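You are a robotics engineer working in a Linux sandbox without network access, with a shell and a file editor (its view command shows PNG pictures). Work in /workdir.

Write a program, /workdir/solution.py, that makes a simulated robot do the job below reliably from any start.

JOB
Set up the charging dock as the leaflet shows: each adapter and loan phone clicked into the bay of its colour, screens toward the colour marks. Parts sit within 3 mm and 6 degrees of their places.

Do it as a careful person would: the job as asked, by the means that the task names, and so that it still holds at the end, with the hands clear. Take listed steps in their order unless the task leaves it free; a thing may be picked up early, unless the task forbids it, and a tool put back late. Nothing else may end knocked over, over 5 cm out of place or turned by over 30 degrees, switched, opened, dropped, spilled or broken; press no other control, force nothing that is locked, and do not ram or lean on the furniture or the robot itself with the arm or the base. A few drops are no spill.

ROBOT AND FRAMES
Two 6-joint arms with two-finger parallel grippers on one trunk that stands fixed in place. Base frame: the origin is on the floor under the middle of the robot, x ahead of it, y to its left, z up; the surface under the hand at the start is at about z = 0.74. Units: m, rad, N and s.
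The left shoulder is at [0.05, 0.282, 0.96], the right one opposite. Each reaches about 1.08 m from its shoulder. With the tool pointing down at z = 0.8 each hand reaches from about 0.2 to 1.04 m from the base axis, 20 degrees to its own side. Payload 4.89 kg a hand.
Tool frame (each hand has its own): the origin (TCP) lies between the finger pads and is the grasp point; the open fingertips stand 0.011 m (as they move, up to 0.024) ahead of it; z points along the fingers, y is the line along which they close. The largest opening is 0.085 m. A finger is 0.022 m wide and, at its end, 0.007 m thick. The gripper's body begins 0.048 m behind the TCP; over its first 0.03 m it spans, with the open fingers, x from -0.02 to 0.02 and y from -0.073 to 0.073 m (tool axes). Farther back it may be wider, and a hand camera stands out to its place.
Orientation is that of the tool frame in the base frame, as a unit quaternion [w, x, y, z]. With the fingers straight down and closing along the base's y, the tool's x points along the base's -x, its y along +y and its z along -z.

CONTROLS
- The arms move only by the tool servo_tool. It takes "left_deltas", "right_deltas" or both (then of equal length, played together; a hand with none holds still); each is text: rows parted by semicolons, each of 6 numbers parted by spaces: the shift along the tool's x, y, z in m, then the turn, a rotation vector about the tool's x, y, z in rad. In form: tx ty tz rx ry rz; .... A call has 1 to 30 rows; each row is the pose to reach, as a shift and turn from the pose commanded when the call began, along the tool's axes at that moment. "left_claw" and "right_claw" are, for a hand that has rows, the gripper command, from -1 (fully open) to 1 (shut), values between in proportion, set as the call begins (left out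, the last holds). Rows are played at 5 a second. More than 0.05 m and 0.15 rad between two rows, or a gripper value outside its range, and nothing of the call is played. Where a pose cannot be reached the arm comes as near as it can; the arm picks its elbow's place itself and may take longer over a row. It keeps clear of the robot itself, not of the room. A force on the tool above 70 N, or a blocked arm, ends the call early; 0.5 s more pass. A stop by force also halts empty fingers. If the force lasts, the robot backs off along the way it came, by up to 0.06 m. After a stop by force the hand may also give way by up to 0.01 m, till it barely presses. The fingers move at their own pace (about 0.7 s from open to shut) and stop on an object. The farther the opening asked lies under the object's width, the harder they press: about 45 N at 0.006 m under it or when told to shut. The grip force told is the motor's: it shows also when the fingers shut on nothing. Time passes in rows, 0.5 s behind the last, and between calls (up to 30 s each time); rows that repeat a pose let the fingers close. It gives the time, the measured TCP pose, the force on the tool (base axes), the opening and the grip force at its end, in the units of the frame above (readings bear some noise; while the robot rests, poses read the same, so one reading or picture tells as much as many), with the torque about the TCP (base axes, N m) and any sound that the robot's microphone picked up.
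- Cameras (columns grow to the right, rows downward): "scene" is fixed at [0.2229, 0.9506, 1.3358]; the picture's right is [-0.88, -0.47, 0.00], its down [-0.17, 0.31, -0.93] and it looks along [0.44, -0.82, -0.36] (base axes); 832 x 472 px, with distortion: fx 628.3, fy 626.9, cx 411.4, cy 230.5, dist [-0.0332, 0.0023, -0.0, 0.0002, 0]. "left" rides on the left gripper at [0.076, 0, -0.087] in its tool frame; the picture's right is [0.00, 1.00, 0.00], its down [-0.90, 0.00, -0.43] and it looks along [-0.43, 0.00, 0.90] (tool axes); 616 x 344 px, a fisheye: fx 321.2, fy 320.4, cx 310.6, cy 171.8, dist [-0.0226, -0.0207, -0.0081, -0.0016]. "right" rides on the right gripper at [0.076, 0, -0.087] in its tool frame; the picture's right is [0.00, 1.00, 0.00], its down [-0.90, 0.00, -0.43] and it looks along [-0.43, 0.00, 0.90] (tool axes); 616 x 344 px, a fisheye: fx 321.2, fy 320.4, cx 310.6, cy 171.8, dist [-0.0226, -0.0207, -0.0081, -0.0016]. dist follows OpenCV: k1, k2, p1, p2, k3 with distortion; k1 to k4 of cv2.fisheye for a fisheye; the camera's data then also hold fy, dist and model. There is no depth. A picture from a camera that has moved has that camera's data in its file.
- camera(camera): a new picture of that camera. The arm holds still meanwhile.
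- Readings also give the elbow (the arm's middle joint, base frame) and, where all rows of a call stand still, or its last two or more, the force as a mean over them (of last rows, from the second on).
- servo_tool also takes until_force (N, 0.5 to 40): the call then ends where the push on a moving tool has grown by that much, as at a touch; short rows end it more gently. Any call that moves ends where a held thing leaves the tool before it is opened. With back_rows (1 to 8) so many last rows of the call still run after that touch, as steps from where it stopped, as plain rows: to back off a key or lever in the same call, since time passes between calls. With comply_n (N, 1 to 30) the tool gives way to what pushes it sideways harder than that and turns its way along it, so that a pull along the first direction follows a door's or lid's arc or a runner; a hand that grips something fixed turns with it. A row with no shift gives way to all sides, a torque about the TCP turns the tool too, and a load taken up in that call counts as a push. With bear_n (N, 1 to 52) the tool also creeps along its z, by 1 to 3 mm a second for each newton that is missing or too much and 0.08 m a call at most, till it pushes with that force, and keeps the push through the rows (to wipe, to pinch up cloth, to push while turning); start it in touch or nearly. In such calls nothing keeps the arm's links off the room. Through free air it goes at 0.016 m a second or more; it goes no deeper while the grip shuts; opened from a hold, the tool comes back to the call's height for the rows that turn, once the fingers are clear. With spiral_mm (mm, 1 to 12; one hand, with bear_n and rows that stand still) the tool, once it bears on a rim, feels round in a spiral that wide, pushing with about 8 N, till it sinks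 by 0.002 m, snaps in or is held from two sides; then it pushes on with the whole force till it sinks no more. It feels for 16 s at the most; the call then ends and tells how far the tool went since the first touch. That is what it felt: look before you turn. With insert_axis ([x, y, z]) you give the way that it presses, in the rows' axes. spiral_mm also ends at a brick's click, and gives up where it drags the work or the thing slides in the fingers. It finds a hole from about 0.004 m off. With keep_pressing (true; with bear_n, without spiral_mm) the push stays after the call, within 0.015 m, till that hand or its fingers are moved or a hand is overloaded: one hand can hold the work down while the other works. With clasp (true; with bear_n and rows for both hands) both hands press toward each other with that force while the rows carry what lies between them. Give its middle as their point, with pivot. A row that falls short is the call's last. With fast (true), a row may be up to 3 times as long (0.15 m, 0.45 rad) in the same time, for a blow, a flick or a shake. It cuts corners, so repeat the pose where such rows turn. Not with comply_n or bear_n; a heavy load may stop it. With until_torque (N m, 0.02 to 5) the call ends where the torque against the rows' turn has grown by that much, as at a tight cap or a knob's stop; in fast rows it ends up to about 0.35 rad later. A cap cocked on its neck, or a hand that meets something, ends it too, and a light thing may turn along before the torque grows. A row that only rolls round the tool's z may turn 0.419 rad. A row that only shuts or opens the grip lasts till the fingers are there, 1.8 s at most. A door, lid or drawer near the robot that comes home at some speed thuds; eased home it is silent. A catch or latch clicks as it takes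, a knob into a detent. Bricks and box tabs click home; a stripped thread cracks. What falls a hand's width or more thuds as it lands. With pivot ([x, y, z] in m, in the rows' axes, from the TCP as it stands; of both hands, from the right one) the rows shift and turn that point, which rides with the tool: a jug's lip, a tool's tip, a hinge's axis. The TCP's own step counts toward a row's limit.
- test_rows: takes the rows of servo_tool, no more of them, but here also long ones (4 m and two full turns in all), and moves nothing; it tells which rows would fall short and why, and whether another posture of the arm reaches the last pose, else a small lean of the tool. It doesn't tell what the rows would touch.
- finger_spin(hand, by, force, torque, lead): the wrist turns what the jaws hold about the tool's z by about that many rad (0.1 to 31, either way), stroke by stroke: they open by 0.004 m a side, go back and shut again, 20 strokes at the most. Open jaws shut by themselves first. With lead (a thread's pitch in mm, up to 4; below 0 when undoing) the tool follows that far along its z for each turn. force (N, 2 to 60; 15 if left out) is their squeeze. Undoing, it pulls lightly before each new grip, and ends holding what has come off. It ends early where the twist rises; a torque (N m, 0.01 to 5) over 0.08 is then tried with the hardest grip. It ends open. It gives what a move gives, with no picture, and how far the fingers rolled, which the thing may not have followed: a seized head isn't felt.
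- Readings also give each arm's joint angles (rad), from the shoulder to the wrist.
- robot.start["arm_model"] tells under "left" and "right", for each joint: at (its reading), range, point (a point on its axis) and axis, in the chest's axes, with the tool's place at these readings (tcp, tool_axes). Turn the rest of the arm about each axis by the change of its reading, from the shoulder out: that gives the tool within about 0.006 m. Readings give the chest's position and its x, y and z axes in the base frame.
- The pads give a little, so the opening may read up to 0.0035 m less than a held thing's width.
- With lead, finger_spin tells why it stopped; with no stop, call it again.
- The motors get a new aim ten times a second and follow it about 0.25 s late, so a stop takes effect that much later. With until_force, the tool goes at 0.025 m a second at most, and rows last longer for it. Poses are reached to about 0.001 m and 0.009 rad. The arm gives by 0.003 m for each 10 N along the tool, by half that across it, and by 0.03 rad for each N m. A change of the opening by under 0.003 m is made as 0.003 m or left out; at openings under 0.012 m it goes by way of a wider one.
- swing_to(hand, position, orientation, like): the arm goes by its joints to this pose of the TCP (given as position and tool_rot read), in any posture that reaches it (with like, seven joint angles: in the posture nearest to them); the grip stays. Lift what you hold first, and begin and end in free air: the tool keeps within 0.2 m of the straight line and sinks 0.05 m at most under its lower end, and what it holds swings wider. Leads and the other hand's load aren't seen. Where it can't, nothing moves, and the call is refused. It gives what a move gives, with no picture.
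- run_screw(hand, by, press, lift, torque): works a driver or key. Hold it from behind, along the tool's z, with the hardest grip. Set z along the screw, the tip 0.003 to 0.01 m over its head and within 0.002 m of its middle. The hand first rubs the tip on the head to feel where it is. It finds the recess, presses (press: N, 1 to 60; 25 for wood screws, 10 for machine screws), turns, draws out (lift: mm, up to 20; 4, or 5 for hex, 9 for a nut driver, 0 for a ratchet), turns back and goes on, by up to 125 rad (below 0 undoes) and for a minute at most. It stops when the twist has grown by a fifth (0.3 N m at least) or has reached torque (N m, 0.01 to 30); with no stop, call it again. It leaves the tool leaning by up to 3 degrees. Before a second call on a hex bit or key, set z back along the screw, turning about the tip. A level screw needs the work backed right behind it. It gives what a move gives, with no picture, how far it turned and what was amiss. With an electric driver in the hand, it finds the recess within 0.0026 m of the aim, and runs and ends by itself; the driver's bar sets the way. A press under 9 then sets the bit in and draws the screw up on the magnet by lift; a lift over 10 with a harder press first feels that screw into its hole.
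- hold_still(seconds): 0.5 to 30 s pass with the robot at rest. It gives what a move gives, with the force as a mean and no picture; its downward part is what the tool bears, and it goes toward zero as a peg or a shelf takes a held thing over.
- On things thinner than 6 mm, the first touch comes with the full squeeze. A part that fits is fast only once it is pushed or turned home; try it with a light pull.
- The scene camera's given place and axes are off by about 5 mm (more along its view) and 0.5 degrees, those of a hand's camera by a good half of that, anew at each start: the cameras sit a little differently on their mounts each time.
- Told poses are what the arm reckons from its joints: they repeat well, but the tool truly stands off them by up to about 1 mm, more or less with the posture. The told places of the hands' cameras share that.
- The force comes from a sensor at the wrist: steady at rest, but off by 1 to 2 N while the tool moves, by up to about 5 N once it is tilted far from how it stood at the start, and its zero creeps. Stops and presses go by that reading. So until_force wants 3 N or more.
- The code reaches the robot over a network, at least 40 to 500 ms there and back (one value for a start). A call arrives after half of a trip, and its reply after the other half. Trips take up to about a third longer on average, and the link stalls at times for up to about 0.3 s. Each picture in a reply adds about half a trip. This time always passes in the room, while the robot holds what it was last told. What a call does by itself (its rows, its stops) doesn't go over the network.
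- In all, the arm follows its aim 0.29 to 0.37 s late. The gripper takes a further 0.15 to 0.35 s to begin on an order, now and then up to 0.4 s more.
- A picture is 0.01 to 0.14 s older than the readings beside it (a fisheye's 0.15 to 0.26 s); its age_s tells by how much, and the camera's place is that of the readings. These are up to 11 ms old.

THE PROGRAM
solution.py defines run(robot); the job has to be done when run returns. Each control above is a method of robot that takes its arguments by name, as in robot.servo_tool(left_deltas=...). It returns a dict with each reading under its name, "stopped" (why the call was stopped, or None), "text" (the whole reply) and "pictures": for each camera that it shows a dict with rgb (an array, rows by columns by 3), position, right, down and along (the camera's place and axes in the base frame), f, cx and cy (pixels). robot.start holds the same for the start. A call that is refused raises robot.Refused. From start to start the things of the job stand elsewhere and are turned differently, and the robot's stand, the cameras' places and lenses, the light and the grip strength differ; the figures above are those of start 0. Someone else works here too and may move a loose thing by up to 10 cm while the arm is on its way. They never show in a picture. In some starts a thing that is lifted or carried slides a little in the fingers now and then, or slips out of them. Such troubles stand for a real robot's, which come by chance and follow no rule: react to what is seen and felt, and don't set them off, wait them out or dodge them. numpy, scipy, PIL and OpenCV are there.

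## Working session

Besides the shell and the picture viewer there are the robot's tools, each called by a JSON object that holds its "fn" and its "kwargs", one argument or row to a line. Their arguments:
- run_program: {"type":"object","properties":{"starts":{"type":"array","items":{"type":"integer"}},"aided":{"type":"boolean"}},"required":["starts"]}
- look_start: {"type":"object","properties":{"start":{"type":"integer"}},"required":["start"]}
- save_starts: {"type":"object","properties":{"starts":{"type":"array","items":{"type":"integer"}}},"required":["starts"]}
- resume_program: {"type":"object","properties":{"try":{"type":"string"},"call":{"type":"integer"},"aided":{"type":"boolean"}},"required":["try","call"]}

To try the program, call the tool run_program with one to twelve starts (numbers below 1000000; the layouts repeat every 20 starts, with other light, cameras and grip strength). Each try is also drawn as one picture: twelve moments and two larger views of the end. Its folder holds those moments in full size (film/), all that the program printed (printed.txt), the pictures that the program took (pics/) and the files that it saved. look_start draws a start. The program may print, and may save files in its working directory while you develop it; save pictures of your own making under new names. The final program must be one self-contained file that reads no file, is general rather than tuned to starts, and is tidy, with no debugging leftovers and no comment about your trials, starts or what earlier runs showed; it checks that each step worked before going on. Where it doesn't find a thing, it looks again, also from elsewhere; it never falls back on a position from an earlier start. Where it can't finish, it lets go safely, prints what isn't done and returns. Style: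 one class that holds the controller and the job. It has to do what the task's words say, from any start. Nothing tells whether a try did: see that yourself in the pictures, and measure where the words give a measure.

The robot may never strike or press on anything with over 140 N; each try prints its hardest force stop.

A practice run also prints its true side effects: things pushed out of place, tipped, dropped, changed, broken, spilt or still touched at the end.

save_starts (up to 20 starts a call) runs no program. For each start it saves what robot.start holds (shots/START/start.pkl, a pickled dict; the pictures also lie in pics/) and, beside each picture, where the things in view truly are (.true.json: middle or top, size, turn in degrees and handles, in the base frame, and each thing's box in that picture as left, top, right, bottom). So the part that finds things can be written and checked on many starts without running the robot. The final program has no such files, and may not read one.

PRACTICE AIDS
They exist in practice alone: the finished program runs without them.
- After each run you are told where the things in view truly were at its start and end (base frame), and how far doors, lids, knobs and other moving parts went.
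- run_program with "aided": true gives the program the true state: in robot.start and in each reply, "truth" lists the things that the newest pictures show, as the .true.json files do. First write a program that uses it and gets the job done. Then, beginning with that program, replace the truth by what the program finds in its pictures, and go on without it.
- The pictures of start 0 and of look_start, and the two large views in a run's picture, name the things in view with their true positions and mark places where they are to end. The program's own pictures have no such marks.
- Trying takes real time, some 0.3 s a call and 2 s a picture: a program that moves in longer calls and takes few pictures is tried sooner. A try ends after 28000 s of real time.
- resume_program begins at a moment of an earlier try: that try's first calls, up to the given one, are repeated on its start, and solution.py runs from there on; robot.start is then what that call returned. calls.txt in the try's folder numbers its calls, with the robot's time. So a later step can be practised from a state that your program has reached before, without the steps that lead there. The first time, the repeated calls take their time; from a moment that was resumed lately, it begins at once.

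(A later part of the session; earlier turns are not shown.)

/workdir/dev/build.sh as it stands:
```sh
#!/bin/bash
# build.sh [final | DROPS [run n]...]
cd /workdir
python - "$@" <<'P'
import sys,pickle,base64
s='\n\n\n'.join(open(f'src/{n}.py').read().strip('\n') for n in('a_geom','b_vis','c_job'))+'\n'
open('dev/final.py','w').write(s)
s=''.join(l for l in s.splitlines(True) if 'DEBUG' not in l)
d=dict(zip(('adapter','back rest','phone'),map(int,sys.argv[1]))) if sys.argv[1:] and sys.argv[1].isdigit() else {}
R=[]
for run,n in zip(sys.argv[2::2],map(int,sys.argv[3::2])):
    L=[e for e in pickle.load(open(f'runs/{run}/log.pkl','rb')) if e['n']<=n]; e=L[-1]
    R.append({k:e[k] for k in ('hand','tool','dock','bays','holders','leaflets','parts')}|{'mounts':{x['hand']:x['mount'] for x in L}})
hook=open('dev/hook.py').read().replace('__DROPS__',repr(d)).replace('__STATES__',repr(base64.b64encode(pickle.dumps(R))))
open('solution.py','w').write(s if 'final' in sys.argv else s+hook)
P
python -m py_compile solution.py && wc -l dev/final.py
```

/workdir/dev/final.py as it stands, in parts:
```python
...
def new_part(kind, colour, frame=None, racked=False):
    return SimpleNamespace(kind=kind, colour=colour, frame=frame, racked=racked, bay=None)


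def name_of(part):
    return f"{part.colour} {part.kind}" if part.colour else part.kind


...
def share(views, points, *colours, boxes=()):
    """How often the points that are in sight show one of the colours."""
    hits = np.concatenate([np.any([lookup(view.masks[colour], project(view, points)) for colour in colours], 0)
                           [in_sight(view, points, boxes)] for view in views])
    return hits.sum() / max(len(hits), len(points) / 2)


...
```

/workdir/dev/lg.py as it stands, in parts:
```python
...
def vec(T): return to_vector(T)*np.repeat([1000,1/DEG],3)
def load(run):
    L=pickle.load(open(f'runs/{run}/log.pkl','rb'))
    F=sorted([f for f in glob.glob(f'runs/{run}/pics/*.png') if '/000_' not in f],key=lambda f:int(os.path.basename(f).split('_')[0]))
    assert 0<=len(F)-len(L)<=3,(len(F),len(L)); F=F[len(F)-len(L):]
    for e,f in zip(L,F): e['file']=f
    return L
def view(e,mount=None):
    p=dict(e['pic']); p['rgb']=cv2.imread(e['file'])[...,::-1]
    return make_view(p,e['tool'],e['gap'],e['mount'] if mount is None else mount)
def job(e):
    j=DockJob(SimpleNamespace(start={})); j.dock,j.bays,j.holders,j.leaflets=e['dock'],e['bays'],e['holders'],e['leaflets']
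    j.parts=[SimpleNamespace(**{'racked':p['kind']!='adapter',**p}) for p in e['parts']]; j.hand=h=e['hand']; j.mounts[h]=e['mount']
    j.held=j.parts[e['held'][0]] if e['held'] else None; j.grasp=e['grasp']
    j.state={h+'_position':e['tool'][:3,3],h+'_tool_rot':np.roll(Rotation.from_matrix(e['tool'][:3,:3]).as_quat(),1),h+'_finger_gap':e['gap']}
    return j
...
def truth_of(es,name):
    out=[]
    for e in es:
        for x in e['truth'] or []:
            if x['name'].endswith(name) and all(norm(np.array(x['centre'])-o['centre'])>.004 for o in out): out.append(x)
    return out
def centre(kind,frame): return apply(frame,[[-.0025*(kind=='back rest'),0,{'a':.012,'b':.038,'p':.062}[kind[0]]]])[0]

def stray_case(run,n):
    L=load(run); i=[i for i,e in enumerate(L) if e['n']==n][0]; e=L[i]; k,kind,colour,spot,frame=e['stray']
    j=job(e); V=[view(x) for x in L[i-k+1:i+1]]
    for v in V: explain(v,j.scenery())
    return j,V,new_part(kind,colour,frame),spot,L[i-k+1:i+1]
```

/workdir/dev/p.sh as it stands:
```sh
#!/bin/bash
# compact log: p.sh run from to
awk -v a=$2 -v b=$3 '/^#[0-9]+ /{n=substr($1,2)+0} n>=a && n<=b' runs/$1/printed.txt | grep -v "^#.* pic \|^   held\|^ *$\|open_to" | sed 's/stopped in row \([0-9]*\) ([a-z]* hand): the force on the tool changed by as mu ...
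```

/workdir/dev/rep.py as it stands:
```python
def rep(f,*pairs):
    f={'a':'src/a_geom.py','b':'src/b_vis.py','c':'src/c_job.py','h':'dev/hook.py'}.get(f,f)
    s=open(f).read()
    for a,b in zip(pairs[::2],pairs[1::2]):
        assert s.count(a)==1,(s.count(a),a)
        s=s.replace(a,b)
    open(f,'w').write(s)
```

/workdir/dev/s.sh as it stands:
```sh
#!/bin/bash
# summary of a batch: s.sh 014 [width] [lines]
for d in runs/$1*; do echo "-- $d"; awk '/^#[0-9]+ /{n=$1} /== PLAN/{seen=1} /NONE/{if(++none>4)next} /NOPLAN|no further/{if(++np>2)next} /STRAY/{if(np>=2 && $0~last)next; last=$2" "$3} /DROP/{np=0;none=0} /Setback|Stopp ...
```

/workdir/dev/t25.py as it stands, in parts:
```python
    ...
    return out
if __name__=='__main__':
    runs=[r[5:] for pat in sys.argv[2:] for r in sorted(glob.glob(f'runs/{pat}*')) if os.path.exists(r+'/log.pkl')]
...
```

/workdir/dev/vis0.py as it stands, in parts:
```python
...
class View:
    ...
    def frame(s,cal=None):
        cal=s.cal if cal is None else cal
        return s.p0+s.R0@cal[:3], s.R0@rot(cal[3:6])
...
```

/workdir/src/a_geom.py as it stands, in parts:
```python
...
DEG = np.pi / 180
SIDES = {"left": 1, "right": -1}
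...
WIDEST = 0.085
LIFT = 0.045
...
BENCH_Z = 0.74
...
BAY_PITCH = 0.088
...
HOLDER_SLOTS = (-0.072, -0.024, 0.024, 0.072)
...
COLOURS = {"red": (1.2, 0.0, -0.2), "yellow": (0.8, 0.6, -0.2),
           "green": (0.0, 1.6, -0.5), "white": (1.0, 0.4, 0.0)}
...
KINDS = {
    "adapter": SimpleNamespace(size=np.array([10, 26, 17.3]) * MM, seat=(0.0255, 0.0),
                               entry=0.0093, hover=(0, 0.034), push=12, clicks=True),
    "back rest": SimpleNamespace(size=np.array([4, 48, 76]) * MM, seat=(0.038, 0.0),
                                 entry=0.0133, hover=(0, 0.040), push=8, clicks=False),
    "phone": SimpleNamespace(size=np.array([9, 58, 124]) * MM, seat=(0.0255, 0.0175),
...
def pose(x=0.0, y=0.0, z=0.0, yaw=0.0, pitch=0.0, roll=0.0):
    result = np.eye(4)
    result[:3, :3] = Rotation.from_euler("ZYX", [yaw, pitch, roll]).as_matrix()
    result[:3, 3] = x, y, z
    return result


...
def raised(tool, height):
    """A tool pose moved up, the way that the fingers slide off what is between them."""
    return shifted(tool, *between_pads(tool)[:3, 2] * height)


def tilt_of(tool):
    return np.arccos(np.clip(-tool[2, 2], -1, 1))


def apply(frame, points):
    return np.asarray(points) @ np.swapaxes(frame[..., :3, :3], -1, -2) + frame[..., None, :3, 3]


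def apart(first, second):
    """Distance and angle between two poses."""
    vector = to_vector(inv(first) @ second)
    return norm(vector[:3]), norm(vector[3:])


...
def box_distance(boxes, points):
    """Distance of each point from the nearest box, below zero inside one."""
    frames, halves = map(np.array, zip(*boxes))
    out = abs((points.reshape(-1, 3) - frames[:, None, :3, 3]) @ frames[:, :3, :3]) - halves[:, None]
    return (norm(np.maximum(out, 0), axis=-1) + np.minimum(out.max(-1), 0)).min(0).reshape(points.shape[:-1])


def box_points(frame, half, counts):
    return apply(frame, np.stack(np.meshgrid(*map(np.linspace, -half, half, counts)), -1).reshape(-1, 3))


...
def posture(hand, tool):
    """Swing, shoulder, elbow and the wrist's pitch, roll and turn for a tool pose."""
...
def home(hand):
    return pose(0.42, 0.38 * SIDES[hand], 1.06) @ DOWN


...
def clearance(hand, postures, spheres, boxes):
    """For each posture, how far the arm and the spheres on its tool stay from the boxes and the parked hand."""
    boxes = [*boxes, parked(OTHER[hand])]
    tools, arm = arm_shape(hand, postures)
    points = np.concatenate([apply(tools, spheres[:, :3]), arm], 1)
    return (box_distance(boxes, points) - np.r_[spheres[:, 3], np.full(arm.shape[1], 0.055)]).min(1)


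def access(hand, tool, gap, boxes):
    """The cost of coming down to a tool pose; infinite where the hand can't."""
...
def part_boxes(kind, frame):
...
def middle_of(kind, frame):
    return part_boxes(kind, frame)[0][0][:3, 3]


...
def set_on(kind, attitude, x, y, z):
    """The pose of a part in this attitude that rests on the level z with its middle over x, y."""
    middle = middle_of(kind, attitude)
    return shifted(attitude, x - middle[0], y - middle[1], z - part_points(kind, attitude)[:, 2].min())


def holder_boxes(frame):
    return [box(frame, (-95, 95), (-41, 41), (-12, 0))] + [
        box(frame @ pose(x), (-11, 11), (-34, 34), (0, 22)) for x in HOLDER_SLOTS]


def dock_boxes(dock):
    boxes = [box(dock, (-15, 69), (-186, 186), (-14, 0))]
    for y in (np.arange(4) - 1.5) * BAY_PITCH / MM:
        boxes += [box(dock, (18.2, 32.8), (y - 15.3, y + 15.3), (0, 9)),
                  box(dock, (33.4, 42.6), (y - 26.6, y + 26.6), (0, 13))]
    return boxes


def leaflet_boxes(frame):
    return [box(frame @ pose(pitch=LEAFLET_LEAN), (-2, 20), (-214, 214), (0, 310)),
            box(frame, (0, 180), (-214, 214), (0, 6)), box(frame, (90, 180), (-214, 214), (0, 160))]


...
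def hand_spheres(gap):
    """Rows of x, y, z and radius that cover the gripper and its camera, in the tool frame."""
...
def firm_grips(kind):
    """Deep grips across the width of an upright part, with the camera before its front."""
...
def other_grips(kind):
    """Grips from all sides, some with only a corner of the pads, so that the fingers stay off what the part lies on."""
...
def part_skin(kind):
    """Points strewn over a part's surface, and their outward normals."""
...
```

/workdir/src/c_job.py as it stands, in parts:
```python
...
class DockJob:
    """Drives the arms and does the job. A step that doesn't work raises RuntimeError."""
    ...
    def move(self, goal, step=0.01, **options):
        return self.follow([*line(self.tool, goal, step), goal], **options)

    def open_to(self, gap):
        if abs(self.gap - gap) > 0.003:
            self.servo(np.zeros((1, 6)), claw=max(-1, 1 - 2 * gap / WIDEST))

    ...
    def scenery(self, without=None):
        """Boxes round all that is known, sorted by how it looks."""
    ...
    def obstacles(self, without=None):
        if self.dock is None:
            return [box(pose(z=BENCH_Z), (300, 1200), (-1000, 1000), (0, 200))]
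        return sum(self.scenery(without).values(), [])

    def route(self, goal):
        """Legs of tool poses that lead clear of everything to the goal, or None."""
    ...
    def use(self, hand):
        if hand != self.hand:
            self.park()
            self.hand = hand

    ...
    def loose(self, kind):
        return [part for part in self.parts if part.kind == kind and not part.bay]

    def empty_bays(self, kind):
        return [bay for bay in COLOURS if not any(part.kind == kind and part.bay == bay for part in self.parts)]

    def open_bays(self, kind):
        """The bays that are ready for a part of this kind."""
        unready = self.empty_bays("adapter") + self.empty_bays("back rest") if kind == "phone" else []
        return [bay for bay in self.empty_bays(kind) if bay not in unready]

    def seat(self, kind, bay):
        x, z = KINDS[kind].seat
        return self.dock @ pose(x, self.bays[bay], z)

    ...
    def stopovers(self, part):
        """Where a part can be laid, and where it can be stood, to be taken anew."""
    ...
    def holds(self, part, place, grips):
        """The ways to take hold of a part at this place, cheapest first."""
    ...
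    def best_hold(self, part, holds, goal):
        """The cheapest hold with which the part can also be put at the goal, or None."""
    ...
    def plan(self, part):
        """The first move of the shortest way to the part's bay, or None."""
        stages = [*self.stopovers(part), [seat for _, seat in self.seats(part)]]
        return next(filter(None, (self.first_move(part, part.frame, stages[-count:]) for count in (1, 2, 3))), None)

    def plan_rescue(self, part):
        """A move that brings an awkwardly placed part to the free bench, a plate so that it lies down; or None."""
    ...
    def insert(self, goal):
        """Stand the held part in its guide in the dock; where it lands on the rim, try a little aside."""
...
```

```bash
cd /workdir && python - <<'E'
import sys,re; sys.path.insert(0,'dev')
from rep import rep
rep('c','''        for hand, way in product(SIDES, grips):
            effort, gap = min((access(hand, place @ way.grasp, way.width + spare, boxes) + extra, way.width + spare)
                              for spare, extra in ((0.012, 0), (0.006, 0.7)))
            if np.isfinite(effort):
''','''        failed = [(hand, tool) for hand, tool, middle in self.failed_holds
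                  if norm(middle - middle_of(part.kind, place)) < 0.005]
        for hand, way in product(SIDES, grips):
            tool, gaps = place @ way.grasp, ((min(way.width + 0.012, WIDEST), 0), (way.width + 0.006, 0.7))
            effort, gap = min((access(hand, tool, gap, boxes) + extra, gap) for gap, extra in gaps)
            if np.isfinite(effort) and all(other != hand or apart(tried, tool)[1] > 8 * DEG for other, tried in failed):
''','''        """The ways to take hold of a part at this place, cheapest first."""''','''        """The ways to take hold of a part at this place that haven't failed yet, cheapest first."""''',
'''        self.setbacks, self.errand = Counter(), None''','''        self.setbacks, self.errand, self.failed_holds = Counter(), None, []''',
'''        self.use(hold.hand)
        self.open_to(hold.gap)
''','''        self.use(hold.hand)
        self.failed_holds.append((hold.hand, part.frame @ hold.grasp, middle_of(part.kind, part.frame)))
        self.open_to(hold.gap)
''','''            self.lose(part, "is caught")
''','''            self.lose(part, "is caught")
        self.failed_holds.pop()
''','''        if shallow:
            self.move(raised(part.frame @ hold.grasp, -0.004), 0.001, until_force=3)
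            self.move(raised(self.tool, 0.0012))
''','''        if shallow and not self.move(raised(part.frame @ hold.grasp, -0.003), 0.001, until_force=3):
            self.move(raised(self.tool, 0.0012))
''','''        unready = self.empty_bays("adapter") + self.empty_bays("back rest") if kind == "phone" else []
        return [bay for bay in self.empty_bays(kind) if bay not in unready]
''','''        earlier = list(KINDS)[:list(KINDS).index(kind)]
        return [bay for bay in self.empty_bays(kind) if all(bay not in self.empty_bays(other) for other in earlier)]
''','''        self.errand = kind
        raise''','''        for part in self.loose(kind):
            self.forget(part)
        self.errand, self.failed_holds = kind, []
        raise''','''    def lose(self, part, reason):
        self.held = None
        self.parts = [other for other in self.parts if other is not part]
        self.last_seen[name_of(part)] = [middle_of(part.kind, part.frame)]
''','''    def forget(self, part):
        self.parts = [other for other in self.parts if other is not part]
        self.last_seen[name_of(part)] = [middle_of(part.kind, part.frame)]

    def lose(self, part, reason):
        self.held = None
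        self.forget(part)
''','''        known = False
        for kind in KINDS:
''','''        """Do the leaflet's steps. A part that is hemmed in gets further turns once others are out of its way."""
        known = False
        for kind in ("adapter", "back rest", *KINDS, *KINDS):
''')
E
cat > dev/mc.py <<'E'
# planner Monte Carlo: mc.py mode(stand|a|b|p) first count
from lg import *
import multiprocessing as mp
def scene(seed,mode):
    r=np.random.default_rng(seed); j=DockJob(SimpleNamespace(start={}))
    j.dock=pose(r.choice([.64,.69,.74,.79,.79,.84]),r.choice([-.1,-.05,0,.05,.1]),.754); j.bays=dict(zip(COLOURS,(1.5-np.arange(4))*BAY_PITCH))
    j.leaflets=[j.dock@pose(r.uniform(.105,.13),r.uniform(0,.1),-.014,r.uniform(-4,4)*DEG)]
    for s in (1,-1):
        while True:
            h=j.dock@pose(r.uniform(-.07,.06),s*r.uniform(.24,.33),-.002,r.normal(0,14)*DEG)
            if box_distance(dock_boxes(j.dock)+leaflet_boxes(j.leaflets[0]),box_points(*holder_boxes(h)[0],(20,9,2))).min()>.003: break
        j.holders.append(h)
    kind={'stand':'adapter','a':'adapter','b':'back rest','p':'phone'}[mode]; k=list(KINDS).index(kind); done=r.integers(4) if mode!='stand' else 3
    cols=list(r.permutation(list(COLOURS)))
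    for i,kd in enumerate(KINDS):
        for n,c in enumerate(cols):
            p=new_part(kd,None if i==1 else c)
            if i<k or i==k and n<done: p.frame,p.bay=j.seat(kd,c),c
            elif i==k and n==done: part=p; continue
            elif i: p.frame,p.racked=j.holders[2-i]@pose(HOLDER_SLOTS[n]),True
            else: continue
            j.parts.append(p)
    boxes=[b for s,bs in j.scenery().items() if s!='bench' for b in bs]
    while True:
        att=pose(yaw=r.uniform(0,6.3))@pose(pitch=r.choice([-1,1])*np.pi/2*(mode!='stand'))
        x,y,_=apply(j.dock,[[r.uniform(-.17,.16) if mode=='stand' else r.uniform(-.14,.1),r.uniform(-.38,.38),0]])[0]
        part.frame=set_on(kind,att,x,y,BENCH_Z)
        if mode=='a' and box_distance(dock_boxes(j.dock),middle_of(kind,part.frame))<0: part.frame=set_on(kind,att,x,y,.7545)
        P=box_points(*part_boxes(kind,part.frame)[0],(3,12,20))
        if box_distance(boxes,P).min()>.0002 and (mode!='stand' or box_distance(j.scenery()['wood']+leaflet_boxes(j.leaflets[0]),P).min()>.008): break
    j.parts.append(part); return j,part
def at_home(j,h):
    T=home(h.hand); j.hand=h.hand; j.state={h.hand+'_position':T[:3,3],h.hand+'_tool_rot':np.roll(Rotation.from_matrix(T[:3,:3]).as_quat(),1),h.hand+'_finger_gap':h.gap}
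def one(seed):
    j,p=scene(seed,sys.argv[1]); t=time.time(); n=0
    while n<5:
        r=j.plan(p); how='plan'
        if not r: r=j.plan_rescue(p); how='rescue'
        if not r: how='NONE'; break
        h,g=r; at_home(j,h)
        if j.route(raised(p.frame@h.grasp,LIFT)): break
        j.failed_holds.append((h.hand,p.frame@h.grasp,middle_of(p.kind,p.frame))); n+=1; how='NOWAY'
    D=inv(j.dock)@p.frame
    return how,n,seed,(middle_of(p.kind,D)*1000).round().astype(int).tolist(),round(np.arctan2(D[1,1],D[0,1])/DEG)%180,float(j.dock[0,3]),r and round(r[0].area),time.time()-t
if __name__=='__main__':
    R=mp.Pool(2).map(one,range(int(sys.argv[2]),int(sys.argv[2])+int(sys.argv[3])),1)
    print(sys.argv[1],Counter((r[0],r[1]) for r in R),'small',sum(1 for r in R if r[6] and r[6]<20),'tmax %.0f'%max(r[-1] for r in R))
    for r in R:
        if r[0].startswith('NO'): print('  ',*r[:-2])
E
dev/build.sh 211; export OMP_NUM_THREADS=1 OPENBLAS_NUM_THREADS=1; time python dev/mc.py stand 0 200
```

```text
1474 dev/final.py
stand Counter({('plan', 0): 196, ('NONE', 0): 3, ('rescue', 0): 1}) small 1 tmax 5
   NONE 0 34 [117, 380, -5] 5 0.64
   NONE 0 89 [133, -265, -5] 52 0.84
   NONE 0 171 [61, 365, -5] 54 0.79
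real	1m6.144s
user	2m6.567s
sys	0m2.096s
```

```bash
cd /workdir && export OMP_NUM_THREADS=1 OPENBLAS_NUM_THREADS=1; for m in a b p; do python dev/mc.py $m 0 120; done
```

```text
a Counter({('plan', 0): 103, ('rescue', 0): 17}) small 0 tmax 5
b Counter({('plan', 0): 105, ('rescue', 0): 13, ('NONE', 0): 2}) small 46 tmax 30
   NONE 0 5 [69, -366, -12] 172 0.79
   NONE 0 115 [71, -374, -7] 8 0.79
Still running in the background as job /tmp/bash_jobs.1000/1bb0297401c1 (pid 5184).
```

```bash
tail -n +5 /tmp/bash_jobs.1000/1bb0297401c1/stdout
```

```text
p Counter({('plan', 0): 107, ('rescue', 0): 10, ('NONE', 0): 3}) small 0 tmax 32
   NONE 0 10 [-48, 113, -10] 0 0.79
   NONE 0 50 [74, -369, -10] 119 0.79
   NONE 0 73 [86, -368, -10] 131 0.79
```

```bash
cd /workdir && grep -h "PLAN" runs/01[3-9]*/printed.txt | grep -E "area ([0-9]|1[0-9]) " | cut -c1-120; dev/build.sh 211
```

```text
== PLAN back rest right w 48 gap 60 area 9 cost 8.50 tilts 30 60  1.0s
== PLAN back rest left w 48 gap 60 area 9 cost 8.26 tilts 33 60 VIA [ 38.  44.   0.   0.  -0. 180.] 1.4s
1474 dev/final.py
```

{"fn": "run_program", "kwargs": {
  "starts": [17,14,15,7,8,12],
  "aided": true
}}

```text
start 17: the program ran to its end; ended at 2765 s after 1376 calls; force stops 0; side effects: ld adapter yellow on the floor; picture: runs/020_start17/film.png
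truly, at the start (base frame, m): back rest middle [0.691, -0.318, 0.79], turned -90.0 degrees; back rest middle [0.739, -0.319, 0.79], turned -90.0 degrees; back rest middle [0.787, -0.319, 0.79], turned -90.0 degrees; back rest middle [0.835, -0.319, 0.79], turned -90.0 degrees; charging adapter middle [0.732, -0.426, 0.752], turned -115.0 degrees; loan phone middle [0.701, 0.267, 0.814], turned -108.0 degrees; charging adapter middle [0.822, -0.246, 0.752], turned 20.0 degrees; loan phone middle [0.792, 0.236, 0.814], turned -108.0 degrees; charging adapter middle [0.868, -0.088, 0.752], turned 78.0 degrees; loan phone middle [0.656, 0.282, 0.814], turned -108.0 degrees; charging adapter middle [0.725, -0.209, 0.752], turned 18.0 degrees; loan phone middle [0.747, 0.251, 0.814], turned -108.0 degrees; phone holder middle [0.724, 0.259, 0.757], turned -108.0 degrees; back rest holder middle [0.767, -0.319, 0.757], turned -90.0 degrees; red plug middle [0.606, -0.524, 0.746], turned 0.0 degrees; power supply middle [0.715, -0.555, 0.795], turned -90.0 degrees
truly, at the end (base frame, m): back rest middle [0.825, 0.082, 0.792], turned -90.0 degrees; back rest middle [0.825, -0.094, 0.792], turned -90.0 degrees; back rest middle [0.824, -0.182, 0.792], turned -90.0 degrees; back rest middle [0.835, -0.319, 0.79], turned -90.0 degrees; charging adapter middle [0.815, 0.082, 0.766], turned -90.0 degrees; loan phone middle [0.815, 0.082, 0.834], turned -90.0 degrees; charging adapter middle [0.098, -0.258, 0.005], turned -49.0 degrees; loan phone middle [0.795, 0.231, 0.814], turned -109.0 degrees; charging adapter middle [0.815, -0.094, 0.766], turned 90.0 degrees; loan phone middle [0.815, -0.094, 0.834], turned -89.0 degrees; charging adapter middle [0.815, -0.182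, 0.766], turned -90.0 degrees; loan phone middle [0.815, -0.182, 0.834], turned -90.0 degrees; thumb nut middle [0.49, 0.446, 0.747], turned -90.0 degrees; thumb nut middle [0.49, 0.504, 0.747], turned -90.0 degrees; rubber buffer middle [0.56, 0.446, 0.745], turned -90.0 degrees; black plug middle [0.461, -0.536, 0.746], turned 0.0 degrees
                                                                                                                                                                                                                                                                                                                                                                                                                                                                                                                                                                                                                                                                                                                                                                                                                                                                                                                                                                                                                                                                                                                                                                                                                                                                                                                                                                                                                                                                                                                                                                                                                                                                                                                                                                                                                                                                                                                                                                                                                                                                                                                                        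                                                                                                                                                                                                                                                                                                                                                        
END 2765.2 wall 3006 cpu 516 {'adapter': ['yellow'], 'back rest': ['yellow'], 'phone': ['yellow']}

start 14: the program ran to its end; ended at 1322 s after 616 calls; force stops 0; side effects: none; picture: runs/020_start14/film.png
truly, at the start (base frame, m): back rest middle [0.61, -0.347, 0.79], turned -75.0 degrees; back rest middle [0.656, -0.334, 0.79], turned -75.0 degrees; back rest middle [0.702, -0.322, 0.79], turned -75.0 degrees; back rest middle [0.749, -0.309, 0.79], turned -75.0 degrees; charging adapter middle [0.583, 0.047, 0.752], turned -47.0 degrees; loan phone middle [0.706, 0.323, 0.814], turned -78.0 degrees; charging adapter middle [0.659, 0.117, 0.752], turned 4.0 degrees; loan phone middle [0.8, 0.344, 0.814], turned -78.0 degrees; charging adapter middle [0.621, -0.166, 0.752], turned 67.0 degrees; loan phone middle [0.659, 0.313, 0.814], turned -78.0 degrees; charging adapter middle [0.541, 0.043, 0.752], turned -96.0 degrees; loan phone middle [0.753, 0.333, 0.814], turned -78.0 degrees; power supply middle [0.615, -0.505, 0.795], turned -90.0 degrees; back rest holder middle [0.682, -0.327, 0.757], turned -75.0 degrees; phone holder middle [0.729, 0.328, 0.757], turned -78.0 degrees; red plug middle [0.506, -0.474, 0.746], turned 0.0 degrees
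truly, at the end (base frame, m): back rest middle [0.725, -0.044, 0.792], turned -90.0 degrees; back rest middle [0.725, 0.044, 0.792], turned -90.0 degrees; back rest middle [0.725, -0.132, 0.792], turned -90.0 degrees; back rest middle [0.725, 0.132, 0.792], turned -90.0 degrees; charging adapter middle [0.715, 0.132, 0.766], turned 90.0 degrees; loan phone middle [0.716, 0.132, 0.834], turned -90.0 degrees; charging adapter middle [0.715, 0.044, 0.766], turned 90.0 degrees; loan phone middle [0.715, 0.044, 0.834], turned -91.0 degrees; charging adapter middle [0.715, -0.044, 0.766], turned -90.0 degrees; loan phone middle [0.715, -0.044, 0.834], turned -91.0 degrees; charging adapter middle [0.715, -0.132, 0.766], turned 90.0 degrees; loan phone middle [0.715, -0.132, 0.834], turned -91.0 degrees; rubber buffer middle [0.46, 0.496, 0.745], turned -90.0 degrees; black plug middle [0.361, -0.486, 0.746], turned 0.0 degrees; red plug middle [0.506, -0.474, 0.746], turned 0.0 degrees; power supply middle [0.615, -0.505, 0.795], turned -90.0 degrees
                                                                                                                                                                                                                                                                                                                                                                                                                                                                                                                                                                                                                                                                                                                                                                                                                                                                                                                                                                                                                                                                                                                                                                                                                                                                                                                                                                                      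                                                                                                                                                                                                                                                                                                                                                                                                                                                                                                                                                                                                                                                                                                                                                                                                                                                                                                                                                                                                                                                                                                                                                                             
END 1321.4 wall 1375 cpu 100 {}

start 15: the program ran to its end; ended at 1273 s after 678 calls; force stops 0; side effects: none; picture: runs/020_start15/film.png
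truly, at the start (base frame, m): back rest middle [0.724, -0.175, 0.79], turned -99.0 degrees; back rest middle [0.771, -0.182, 0.79], turned -99.0 degrees; back rest middle [0.819, -0.19, 0.79], turned -99.0 degrees; back rest middle [0.866, -0.197, 0.79], turned -99.0 degrees; charging adapter middle [0.756, 0.073, 0.752], turned 75.0 degrees; loan phone middle [0.797, 0.304, 0.814], turned -86.0 degrees; charging adapter middle [0.968, 0.412, 0.752], turned -18.0 degrees; loan phone middle [0.893, 0.311, 0.814], turned -86.0 degrees; charging adapter middle [0.724, 0.015, 0.752], turned 124.0 degrees; loan phone middle [0.749, 0.301, 0.814], turned -86.0 degrees; charging adapter middle [0.794, 0.139, 0.752], turned -71.0 degrees; loan phone middle [0.845, 0.307, 0.814], turned -86.0 degrees; phone holder middle [0.821, 0.306, 0.757], turned -86.0 degrees; back rest holder middle [0.798, -0.186, 0.757], turned -99.0 degrees; black plug middle [0.511, -0.436, 0.746], turned 0.0 degrees; red plug middle [0.656, -0.424, 0.746], turned 0.0 degrees
truly, at the end (base frame, m): back rest middle [0.875, 0.006, 0.792], turned -90.0 degrees; back rest middle [0.875, -0.082, 0.792], turned -90.0 degrees; back rest middle [0.874, 0.094, 0.792], turned -90.0 degrees; back rest middle [0.875, 0.182, 0.792], turned -90.0 degrees; charging adapter middle [0.865, 0.182, 0.766], turned 90.0 degrees; loan phone middle [0.865, 0.182, 0.834], turned -90.0 degrees; charging adapter middle [0.865, 0.094, 0.766], turned 90.0 degrees; loan phone middle [0.865, 0.094, 0.834], turned -90.0 degrees; charging adapter middle [0.865, 0.006, 0.766], turned -90.0 degrees; loan phone middle [0.865, 0.006, 0.834], turned -90.0 degrees; charging adapter middle [0.865, -0.082, 0.766], turned 90.0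 degrees; loan phone middle [0.866, -0.082, 0.834], turned -90.0 degrees; black plug middle [0.511, -0.436, 0.746], turned 0.0 degrees; thumb nut middle [0.54, 0.546, 0.747], turned -90.0 degrees; white plug middle [0.566, -0.568, 0.744], turned 0.0 degrees; red plug middle [0.656, -0.424, 0.746], turned 0.0 degrees
                                                                                                                                                                                                                                                                                                                                                                                                                                                                                                                                                                                                                                                                                                                                                                                                                                                                                                                                                                                                                                                                                                                                                                                                                                                                                                                                                                                                                                                                                                                                                                                                                                                                                                                                                                                                                                                                                                                                                                                                                                                                                                                                                                  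                                                                                                                                                                                                                                                                                                                                                                                                 
END 1272.6 wall 1416 cpu 134 {}

start 7: the program ran to its end; ended at 1073 s after 636 calls; force stops 0; side effects: none; picture: runs/020_start7/film.png
truly, at the start (base frame, m): back rest middle [0.567, -0.252, 0.79], turned -83.0 degrees; back rest middle [0.615, -0.246, 0.79], turned -83.0 degrees; back rest middle [0.663, -0.241, 0.79], turned -83.0 degrees; back rest middle [0.71, -0.235, 0.79], turned -83.0 degrees; charging adapter middle [0.561, 0.009, 0.752], turned -144.0 degrees; loan phone middle [0.587, 0.37, 0.814], turned -118.0 degrees; charging adapter middle [0.719, 0.098, 0.752], turned 88.0 degrees; loan phone middle [0.672, 0.325, 0.814], turned -118.0 degrees; charging adapter middle [0.475, -0.116, 0.752], turned -20.0 degrees; loan phone middle [0.545, 0.393, 0.814], turned -118.0 degrees; charging adapter middle [0.52, 0.018, 0.752], turned -52.0 degrees; loan phone middle [0.63, 0.348, 0.814], turned -118.0 degrees; back rest holder middle [0.642, -0.243, 0.757], turned -83.0 degrees; phone holder middle [0.609, 0.359, 0.757], turned -118.0 degrees; power supply middle [0.565, -0.455, 0.795], turned -90.0 degrees; red plug middle [0.456, -0.424, 0.746], turned 0.0 degrees
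truly, at the end (base frame, m): back rest middle [0.674, 0.006, 0.792], turned -90.0 degrees; back rest middle [0.675, -0.082, 0.792], turned -90.0 degrees; back rest middle [0.675, 0.094, 0.792], turned -90.0 degrees; back rest middle [0.675, 0.182, 0.792], turned -90.0 degrees; charging adapter middle [0.665, 0.182, 0.766], turned 90.0 degrees; loan phone middle [0.665, 0.182, 0.834], turned -91.0 degrees; charging adapter middle [0.665, 0.094, 0.766], turned -91.0 degrees; loan phone middle [0.665, 0.094, 0.834], turned -90.0 degrees; charging adapter middle [0.665, 0.006, 0.766], turned 90.0 degrees; loan phone middle [0.665, 0.006, 0.834], turned -90.0 degrees; charging adapter middle [0.665, -0.082, 0.766], turned 89.0 degrees; loan phone middle [0.665, -0.082, 0.834], turned -91.0 degrees; power supply middle [0.565, -0.455, 0.795], turned -90.0 degrees; red plug middle [0.456, -0.424, 0.746], turned 0.0 degrees; black plug middle [0.311, -0.436, 0.746], turned 0.0 degrees; yellow plug middle [0.411, -0.534, 0.746], turned 0.0 degrees
                                                                                                                                                                                                                                                                                                                                                                                                                                                                                                                                                                                                                                                                                                                                                                                                                                                                                                                                                                                                                                                                                                                                                                                                                                                                                                                                                                                           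                                                                                                                                                                                                                                                                                                                                                                                                                                                                                                                                                                                                                                                                                                                                                                                                                                                                                                                                                                                                                                                                                                                                                                        
END 1072.8 wall 1170 cpu 102 {}

start 8: the program ran to its end; ended at 3144 s after 1379 calls; force stops 0; side effects: none; picture: runs/020_start8/film.png
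truly, at the start (base frame, m): back rest middle [0.767, -0.358, 0.79], turned -86.0 degrees; back rest middle [0.815, -0.354, 0.79], turned -86.0 degrees; back rest middle [0.863, -0.351, 0.79], turned -86.0 degrees; back rest middle [0.911, -0.347, 0.79], turned -86.0 degrees; charging adapter middle [0.685, -0.208, 0.752], turned 45.0 degrees; loan phone middle [0.721, 0.254, 0.814], turned -70.0 degrees; charging adapter middle [0.692, 0.045, 0.752], turned 20.0 degrees; loan phone middle [0.811, 0.287, 0.814], turned -70.0 degrees; charging adapter middle [0.721, -0.043, 0.752], turned 60.0 degrees; loan phone middle [0.676, 0.237, 0.814], turned -70.0 degrees; charging adapter middle [0.733, 0.013, 0.752], turned 128.0 degrees; loan phone middle [0.766, 0.27, 0.814], turned -70.0 degrees; power supply middle [0.715, -0.555, 0.795], turned -90.0 degrees; red plug middle [0.606, -0.524, 0.746], turned 0.0 degrees; current meter middle [0.715, -0.688, 0.788], turned -90.0 degrees; yellow plug middle [0.561, -0.634, 0.746], turned 0.0 degrees
truly, at the end (base frame, m): back rest middle [0.824, -0.006, 0.792], turned -90.0 degrees; back rest middle [0.687, -0.051, 0.745], turned -90.0 degrees; back rest middle [0.824, 0.082, 0.792], turned -90.0 degrees; charging adapter middle [0.815, 0.082, 0.766], turned 90.0 degrees; loan phone middle [0.815, 0.082, 0.834], turned -89.0 degrees; charging adapter middle [0.815, -0.006, 0.766], turned 90.0 degrees; loan phone middle [0.815, -0.006, 0.834], turned -89.0 degrees; charging adapter middle [0.815, -0.094, 0.766], turned -90.0 degrees; loan phone middle [0.815, -0.094, 0.834], turned -90.0 degrees; charging adapter middle [0.815, -0.182, 0.766], turned -90.0 degrees; loan phone middle [0.766, 0.27, 0.814], turned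 -70.0 degrees; thumb nut middle [0.49, 0.446, 0.747], turned -90.0 degrees; thumb nut middle [0.49, 0.504, 0.747], turned -90.0 degrees; rubber buffer middle [0.56, 0.446, 0.745], turned -90.0 degrees; black plug middle [0.461, -0.536, 0.746], turned 0.0 degrees; rubber buffer middle [0.56, 0.504, 0.745], turned -90.0 degrees
                                                                                                                                                                                                                                                                                                                                                                                                                                                                                                                                                                                                                                                                                                                                                                                                                                                                                                                                                                                                                                                                                                                                                                                                                                                                                                                                                                                                                                                                                                                                                                                                                                                                                                                                                                                                                                                                                                                                                                                                                                                                                                                                                       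                                                                                                                                                                                                                                                                                                                                                                  
END 3143.6 wall 3545 cpu 807 {'back rest': ['white'], 'phone': ['white']}

start 12: the program ran to its end; ended at 1391 s after 693 calls; force stops 0; side effects: none; picture: runs/020_start12/film.png
truly, at the start (base frame, m): back rest middle [0.675, -0.254, 0.79], turned -102.0 degrees; back rest middle [0.722, -0.263, 0.79], turned -102.0 degrees; back rest middle [0.769, -0.273, 0.79], turned -102.0 degrees; back rest middle [0.816, -0.283, 0.79], turned -102.0 degrees; charging adapter middle [0.721, 0.0, 0.752], turned -11.0 degrees; loan phone middle [0.71, 0.269, 0.814], turned -72.0 degrees; charging adapter middle [0.648, -0.048, 0.752], turned 159.0 degrees; loan phone middle [0.801, 0.298, 0.814], turned -72.0 degrees; charging adapter middle [0.706, -0.048, 0.752], turned -71.0 degrees; loan phone middle [0.664, 0.254, 0.814], turned -72.0 degrees; charging adapter middle [0.759, -0.11, 0.752], turned -180.0 degrees; loan phone middle [0.755, 0.284, 0.814], turned -72.0 degrees; phone holder middle [0.733, 0.276, 0.757], turned -72.0 degrees; rubber buffer middle [0.56, 0.496, 0.745], turned -90.0 degrees; thumb nut middle [0.49, 0.496, 0.747], turned -90.0 degrees; leaflet middle [0.988, 0.127, 0.873], turned -87.0 degrees
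truly, at the end (base frame, m): back rest middle [0.825, 0.044, 0.792], turned -90.0 degrees; back rest middle [0.825, -0.044, 0.792], turned -90.0 degrees; back rest middle [0.825, 0.132, 0.792], turned -89.0 degrees; back rest middle [0.825, -0.132, 0.792], turned -90.0 degrees; charging adapter middle [0.815, 0.132, 0.766], turned 90.0 degrees; loan phone middle [0.815, 0.132, 0.834], turned -90.0 degrees; charging adapter middle [0.815, 0.044, 0.766], turned -90.0 degrees; loan phone middle [0.815, 0.044, 0.834], turned -90.0 degrees; charging adapter middle [0.815, -0.044, 0.766], turned 91.0 degrees; loan phone middle [0.815, -0.044, 0.834], turned -90.0 degrees; charging adapter middle [0.815, -0.132, 0.766], turned -90.0 degrees; loan phone middle [0.815, -0.132, 0.834], turned -90.0 degrees; black plug middle [0.461, -0.486, 0.746], turned 0.0 degrees; thumb nut middle [0.49, 0.496, 0.747], turned -90.0 degrees; thumb nut middle [0.49, 0.554, 0.747], turned -90.0 degrees; rubber buffer middle [0.56, 0.496, 0.745], turned -90.0 degrees
                                                                                                                                                                                                                                                                                                                                                                                                                                                                                                                                                                                                                                                                                                                                                                                                                                                                                                                                                                                                                                                                                                                                                                                                                                                                                                                                                                                         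                                                                                                                                                                                                                                                                                                                                                                                                                                                                                                                                                                                                                                                                                                                                                                                                                                                                                                                                                                                                                                                                                                                                                                          
END 1390.5 wall 1467 cpu 114 {}
```

```bash
cd /workdir && dev/s.sh 020_start17 140 12;  dev/s.sh 020_start8 140 60 | awk '/DROP back|REAL/{on=1} on' | head -22; for s in 14 15 7 12; do grep -h "Setback" runs/020_start$s/printed.txt | grep -v "slipped out" ; done; grep -c "left the tool" runs/020*/printed.txt
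```

```text
-- runs/020_start17
#95 PLAN red adapter right w 26 gap 38 area 75 cost 2.10 tilts 30 30 0.1s
#125 NOPLAN yellow adapter 3.6s
#125 PLAN yellow adapter right w 26 gap 32 area 55 cost 5.71 tilts 0 0 VIA [-75 -0 -14 -0 -0 -71] 2.6s
#136 DROP yellow adapter [-16.84 -93.7 51.32]
#167 STRAY yellow adapter 3 spot [-18 -432 27] q 0.24 ([0.815, -0.182, 0.766], -90.0, 0) NONE
#175 STRAY yellow adapter 3 spot [-17 -94 60] q 0.40 ([0.815, -0.182, 0.766], -90.0, 0) NONE
#185 STRAY yellow adapter 3 spot [-34 344 7] q 0.57 ([0.815, 0.082, 0.766], -90.0, 0) x [0.96 0.28 0] z [0.28 -0.96 0] TRUE [56.7 -209.6 -1]
#185 NOPLAN yellow adapter 2.1s
#185 NOPLAN yellow adapter 2.2s
#185 PLAN green adapter right w 26 gap 38 area 63 cost 5.08 tilts 0 0 VIA [-75 0 -14 -0 0 0] 1.7s
#198 DROP green adapter [-45.88 -5.11 32.04]
#227 STRAY yellow adapter 3 spot [-46 -4 -1] q 0.83 ([0.741, -0.056, 0.752], -116.0, 0) x [-0.9 0.44 -0] z [-0 0 1] TRUE [-0.5 0.8 -0] 0/0
#386 DROP back rest [22.9 -188.95 46.44]
#424 STRAY back rest 6 spot [-10 -224 -9] q 0.72 ([0.779, -0.277, 0.745], 5.0, 90) x [0 0 1] z [0.08 -1 0] TRUE [-0.7 0.9 0.6] 90/90
#424 PLAN back rest right w 48 gap 60 area 72 cost 3.91 tilts 0 0 VIA [-69 22 -7 27 -87 27] 3.6s
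#431 the back rest was missed by the fingers.
#464 STRAY back rest 6 spot [6 -228 -9] q 0.75 ([0.793, -0.276, 0.745], 4.0, 90) x [0 0 1] z [0.07 -1 0] TRUE [0.4 1.2 0.6] 90/90
#464 PLAN back rest right w 48 gap 60 area 72 cost 3.91 tilts 0 0 VIA [-69 22 -7 27 -87 27] 3.6s
#473 the back rest was missed by the fingers.
#506 STRAY back rest 6 spot [6 -224 -9] q 0.77 ([0.796, -0.276, 0.745], 4.0, 90) x [0 0 1] z [0.07 -1 0] TRUE [0 1.2 0.6] 90/90
#560 NOPLAN back rest 28.1s
#560 PLAN back rest right w 48 gap 60 area 96 cost 1.87 tilts 0 0 VIA [-62 -0 -7 0 -90 -0] 1.1s
#578 the back rest had to be laid down anew.
#611 STRAY back rest 6 spot [-98 -0 -9] q 0.75 ([0.692, -0.051, 0.745], -90.0, 90) x [0 -0 1] z [-1 -0.01 0] TRUE [-0.3 0.9 0.7] 90/90
#611 NOPLAN back rest 28.2s
#611 PLAN back rest right w 48 gap 60 area 96 cost 1.97 tilts 0 0 VIA [-62 -0 -7 0 -90 -0] 1.3s
#627 the back rest had to be laid down anew.
#660 PLAN back rest right w 48 gap 60 area 96 cost 1.97 tilts 0 0 VIA [-62 -0 -7 0 -90 -0] 1.1s
#676 the back rest had to be laid down anew.
#709 PLAN back rest right w 48 gap 60 area 96 cost 1.98 tilts 0 0 VIA [-62 -0 -7 0 -90 -0] 1.1s
#724 the back rest had to be laid down anew.
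#757 PLAN back rest right w 48 gap 60 area 96 cost 1.97 tilts 0 0 VIA [-62 -0 -7 0 -90 -0] 1.1s
#773 the back rest had to be laid down anew.
#806 PLAN back rest right w 48 gap 60 area 96 cost 1.98 tilts 0 0 VIA [-62 -0 -7 0 -90 -0] 1.1s
Setback: the back rest had to be laid down anew.
runs/020_start12/printed.txt:0
runs/020_start14/printed.txt:0
runs/020_start15/printed.txt:0
runs/020_start17/printed.txt:0
runs/020_start7/printed.txt:0
runs/020_start8/printed.txt:0
```

```bash
cd /workdir && cat > dev/t26.py <<'E'
from lg import *
j,V,p,spot,es=stray_case('020_start8',611); j.parts.append(p)
print(vec(j.dock),[vec(inv(j.dock)@f) for f in j.leaflets+j.holders],j.open_bays(p.kind))
lying,standing=j.stopovers(p)
H=j.holds(p,p.frame,firm_grips(p.kind)+other_grips(p.kind)); print(len(H))
for g in standing:
    h=j.best_hold(p,H,g); print(vec(inv(j.dock)@g),h and (h.hand,h.area))
    for w in firm_grips(p.kind):
        T=g@w.grasp
        print('  ',round(tilt_of(T)/DEG),[(hd,posture(hd,T)[[2,5]],round(clearance(hd,posture(hd,T)[None],hand_spheres(.06),j.obstacles(p))[0]*1000),round(clearance(hd,posture(hd,raised(T,LIFT))[None],hand_spheres(.06),j.obstacles(p))[0]*1000)) for hd in SIDES])
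E
python dev/t26.py; dev/p.sh 020_start17 424 432; dev/s.sh 020_start17 140 40 | sed -n '13,22p'; dev/p.sh 020_start8 425 432
```

```text
[789.42 -50.95 753.99  -0.07  -0.01   0.03] [array([102.  , -10.  , -13.99,   0.  ,  -0.  ,   4.  ]), array([  52.  , -302.  ,   -1.99,    0.  ,   -0.  ,    4.  ]), array([-46.  , 310.  ,  -1.99,   0.  ,  -0.  ,  20.  ])] ['white']
186
[  38. -132.    0.    0.   -0.    0.] None
   0 [('left', array([0.  , 0.53]), 28, 40), ('right', array([1.08, 0.13]), 13, 34)]
   10 [('left', array([0.  , 0.55]), 13, 24), ('right', array([1.28, 0.14]), 13, 33)]
   20 [('left', array([0.32, 0.55]), 13, 32), ('right', array([1.43, 0.14]), 13, 32)]
   30 [('left', array([0.6 , 0.54]), 15, 32), ('right', array([1.55, 0.14]), 15, 32)]
   40 [('left', array([0.75, 0.51]), 16, 31), ('right', array([1.63, 0.13]), 16, 31)]
   50 [('left', array([0.81, 0.45]), 19, 31), ('right', array([1.68, 0.11]), 19, 31)]
   60 [('left', array([0.8 , 0.38]), 21, 31), ('right', array([1.69, 0.09]), 20, 31)]
[  38. -132.    0.   -0.   -0.  180.] ('right', np.float64(43.42857142857144))
   0 [('left', array([ 0.  , -2.61]), 28, 40), ('right', array([ 1.08, -3.01]), 13, 34)]
   10 [('left', array([ 0.  , -2.64]), 42, 71), ('right', array([ 0.84, -3.02]), 13, 33)]
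   20 [('left', array([ 0.  , -2.68]), 15, 53), ('right', array([ 0.5 , -3.03]), 8, 31)]
   30 [('left', array([ 0.  , -2.73]), 1, 33), ('right', array([ 0.  , -3.04]), 4, 31)]
   40 [('left', array([ 0.  , -2.78]), 18, 34), ('right', array([ 0.  , -3.06]), 20, 46)]
   50 [('left', array([ 0.  , -2.85]), 28, 53), ('right', array([ 0.  , -3.07]), 26, 55)]
   60 [('left', array([ 0.  , -2.92]), 14, 47), ('right', array([ 0.  , -3.09]), -11, 22)]
#425 travel l  [0.7751, 0.3153, 0.9186] [1.4, 0.3, -0.7] 0.0848   
#426 travel l  [0.7542, 0.2774, 1.0741] [1.0, 0.3, -0.5] 0.0848   
#427 travel l  [0.8154, 0.2769, 0.9366] [0.4, 0.9, 0.2] 0.0848   
#428 travel l  [0.8154, 0.2768, 0.8565] [1.2, 0.6, -0.1] 0.0848   
#430 travel l  [0.8149, 0.2769, 0.9362] [1.2, 0.9, -1.1] 0.0848   
#431 travel l  [0.7548, 0.2772, 1.0745] [0.9, 0.8, 0.1] 0.0848   
#432 travel l  [0.7808, 0.1953, 0.8898] [-0.1, 0.0, 0.6] 0.0848   
#227 STRAY yellow adapter 3 spot [-46 -4 -1] q 0.83 ([0.741, -0.056, 0.752], -116.0, 0) x [-0.9 0.44 -0] z [-0 0 1] TRUE [-0.5 0.8 -0] 0/0
#233 STRAY green adapter 3 spot [-54 -12 7] q 0.86 ([0.741, -0.056, 0.752], -116.0, 0) x [-0.9 0.44 -0] z [-0 -0 1] TRUE [-0.5 0.7 0] 0/0
#261 CHANGED
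#288 STRAY yellow adapter 3 spot [-22 -432 15] q 0.27 ([0.815, -0.182, 0.766], -90.0, 0) NONE
#296 STRAY yellow adapter 3 spot [-17 -94 60] q 0.24 ([0.815, -0.182, 0.766], -90.0, 0) NONE
#309 STRAY yellow adapter 3 spot [14 328 7] q 0.51 ([0.815, 0.082, 0.766], -90.0, 0) x [-0.07 1 0] z [1 0.07 0] TRUE [8.9 -192.6 13] 0/90
#309 NOPLAN yellow adapter 1.4s
#309 PLAN yellow adapter left w 17 gap 29 area 44 cost 5.55 tilts 30 30 VIA [-84 -1 -1 67 72 72] 1.9s
#320 the yellow adapter was missed by the fingers.
#352 STRAY yellow adapter 3 spot [-34 344 -1] q 0.57 ([0.815, 0.082, 0.766], -90.0, 0) x [0.35 0.69 -0.64] z [-0.74 0.62 0.26] TRUE [57.2 -2
#426 travel r  [0.7798, -0.2783, 0.8117] [-0.2, 0.2, 0.7] 0.06   
   see_part back rest [-0.  -0.1 -1.7  0.2  0.  -0. ] q 0.73 TRUE [-0.8 -0.8  0.6] 90/90
#428 pick r  [0.7797, -0.2765, 0.8025] [-0.7, 0.3, 1.4] 0.06   
#429 pick r {'uf': 5} [0.7798, -0.2765, 0.768] [-0.1, 0.3, 0.9] 0.06   
   see_part back rest [-0.   0.2 -0.  -0.   0.   0. ] q 0.72 TRUE [-0.5 -0.8  0.6] 90/90
#431 pick r {'right_claw': 1.0} [0.7801, -0.2758, 0.772] [-0.3, -0.4, 10.0] 0.0   
   LOSE back rest was missed by the fingers q 0.72 TRUE [-0.5 -0.8  0.6] 90/90
Setback: the back rest was missed by the fingers.
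```

```bash
cd /workdir && python - <<'E'
import pickle
s=pickle.load(open('shots/0/start.pkl','rb'))
m=s['arm_model']['right']
print({k:(v if k in('tcp',) else [j['range'] for j in v] if k=='joints' else '') for k,v in m.items()} if isinstance(m,dict) else m)
E
grep -l "area 9 " runs/01*/printed.txt; awk '/^#[0-9]+ /{n=$1} /area 9 /{print FILENAME,n}' runs/016*/printed.txt
cat > dev/t27.py <<'E'
from lg import *
import multiprocessing as mp
def do(run):
    L=load(run); out=[]
    for i,e in enumerate(L):
        if 'stray' in e and e['stray'][4] is not None and e['stray'][1]=='adapter':
            k,kind,colour,spot,frame=e['stray']; j=job(e); V=[view(x) for x in L[i-k+1:i+1]]
            T=truth_of(L[i-k+1:i+1],kind); d=min([norm(t['centre']-centre(kind,frame)) for t in T]+[1])
            P=apply(frame,part_skin(kind)[0]); B=j.obstacles()+part_boxes(kind,frame)
            out.append((run,e['n'],colour,d<.005,{c:share(V,P,c,boxes=B) for c in COLOURS}))
    return out
if __name__=='__main__':
    runs=[r[5:] for pat in sys.argv[1:] for r in sorted(glob.glob(f'runs/{pat}*')) if os.path.exists(r+'/log.pkl')]
    R=sum(mp.Pool(2).map(do,runs,1),[])
    for c in COLOURS:
        print(c,'true',np.sort([r[4][c] for r in R if r[2]==c and r[3]])[:8],'false',np.sort([r[4][c] for r in R if r[2]==c and not r[3]])[-6:],'other',np.sort([r[4][c] for r in R if r[2]!=c and r[3]])[-4:])
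E
export OMP_NUM_THREADS=1; python dev/t27.py 013 014 015 016 019 020
```

```text
{'at': '', 'range': '', 'point': '', 'axis': '', 'slides': '', 'tcp': [0.6011, -0.2883, 0.0667], 'tool_axes': ''}
runs/016_start11/printed.txt
runs/016_start6/printed.txt
runs/016_start11/printed.txt #688
runs/016_start6/printed.txt #463
red true [0.4  0.4  0.41 0.41 0.43 0.44 0.46 0.46] false [] other [0. 0. 0. 0.]
yellow true [0.   0.07 0.09 0.41 0.43 0.43 0.44 0.45] false [0.   0.   0.   0.01 0.83 0.9 ] other [0. 0. 0. 0.]
green true [0.44 0.45 0.46 0.47 0.48 0.48 0.48 0.5 ] false [0.87] other [0.   0.   0.   0.53]
white true [0.24 0.28 0.29 0.3  0.32 0.33 0.33 0.34] false [] other [0.06 0.08 0.1  0.12]
```

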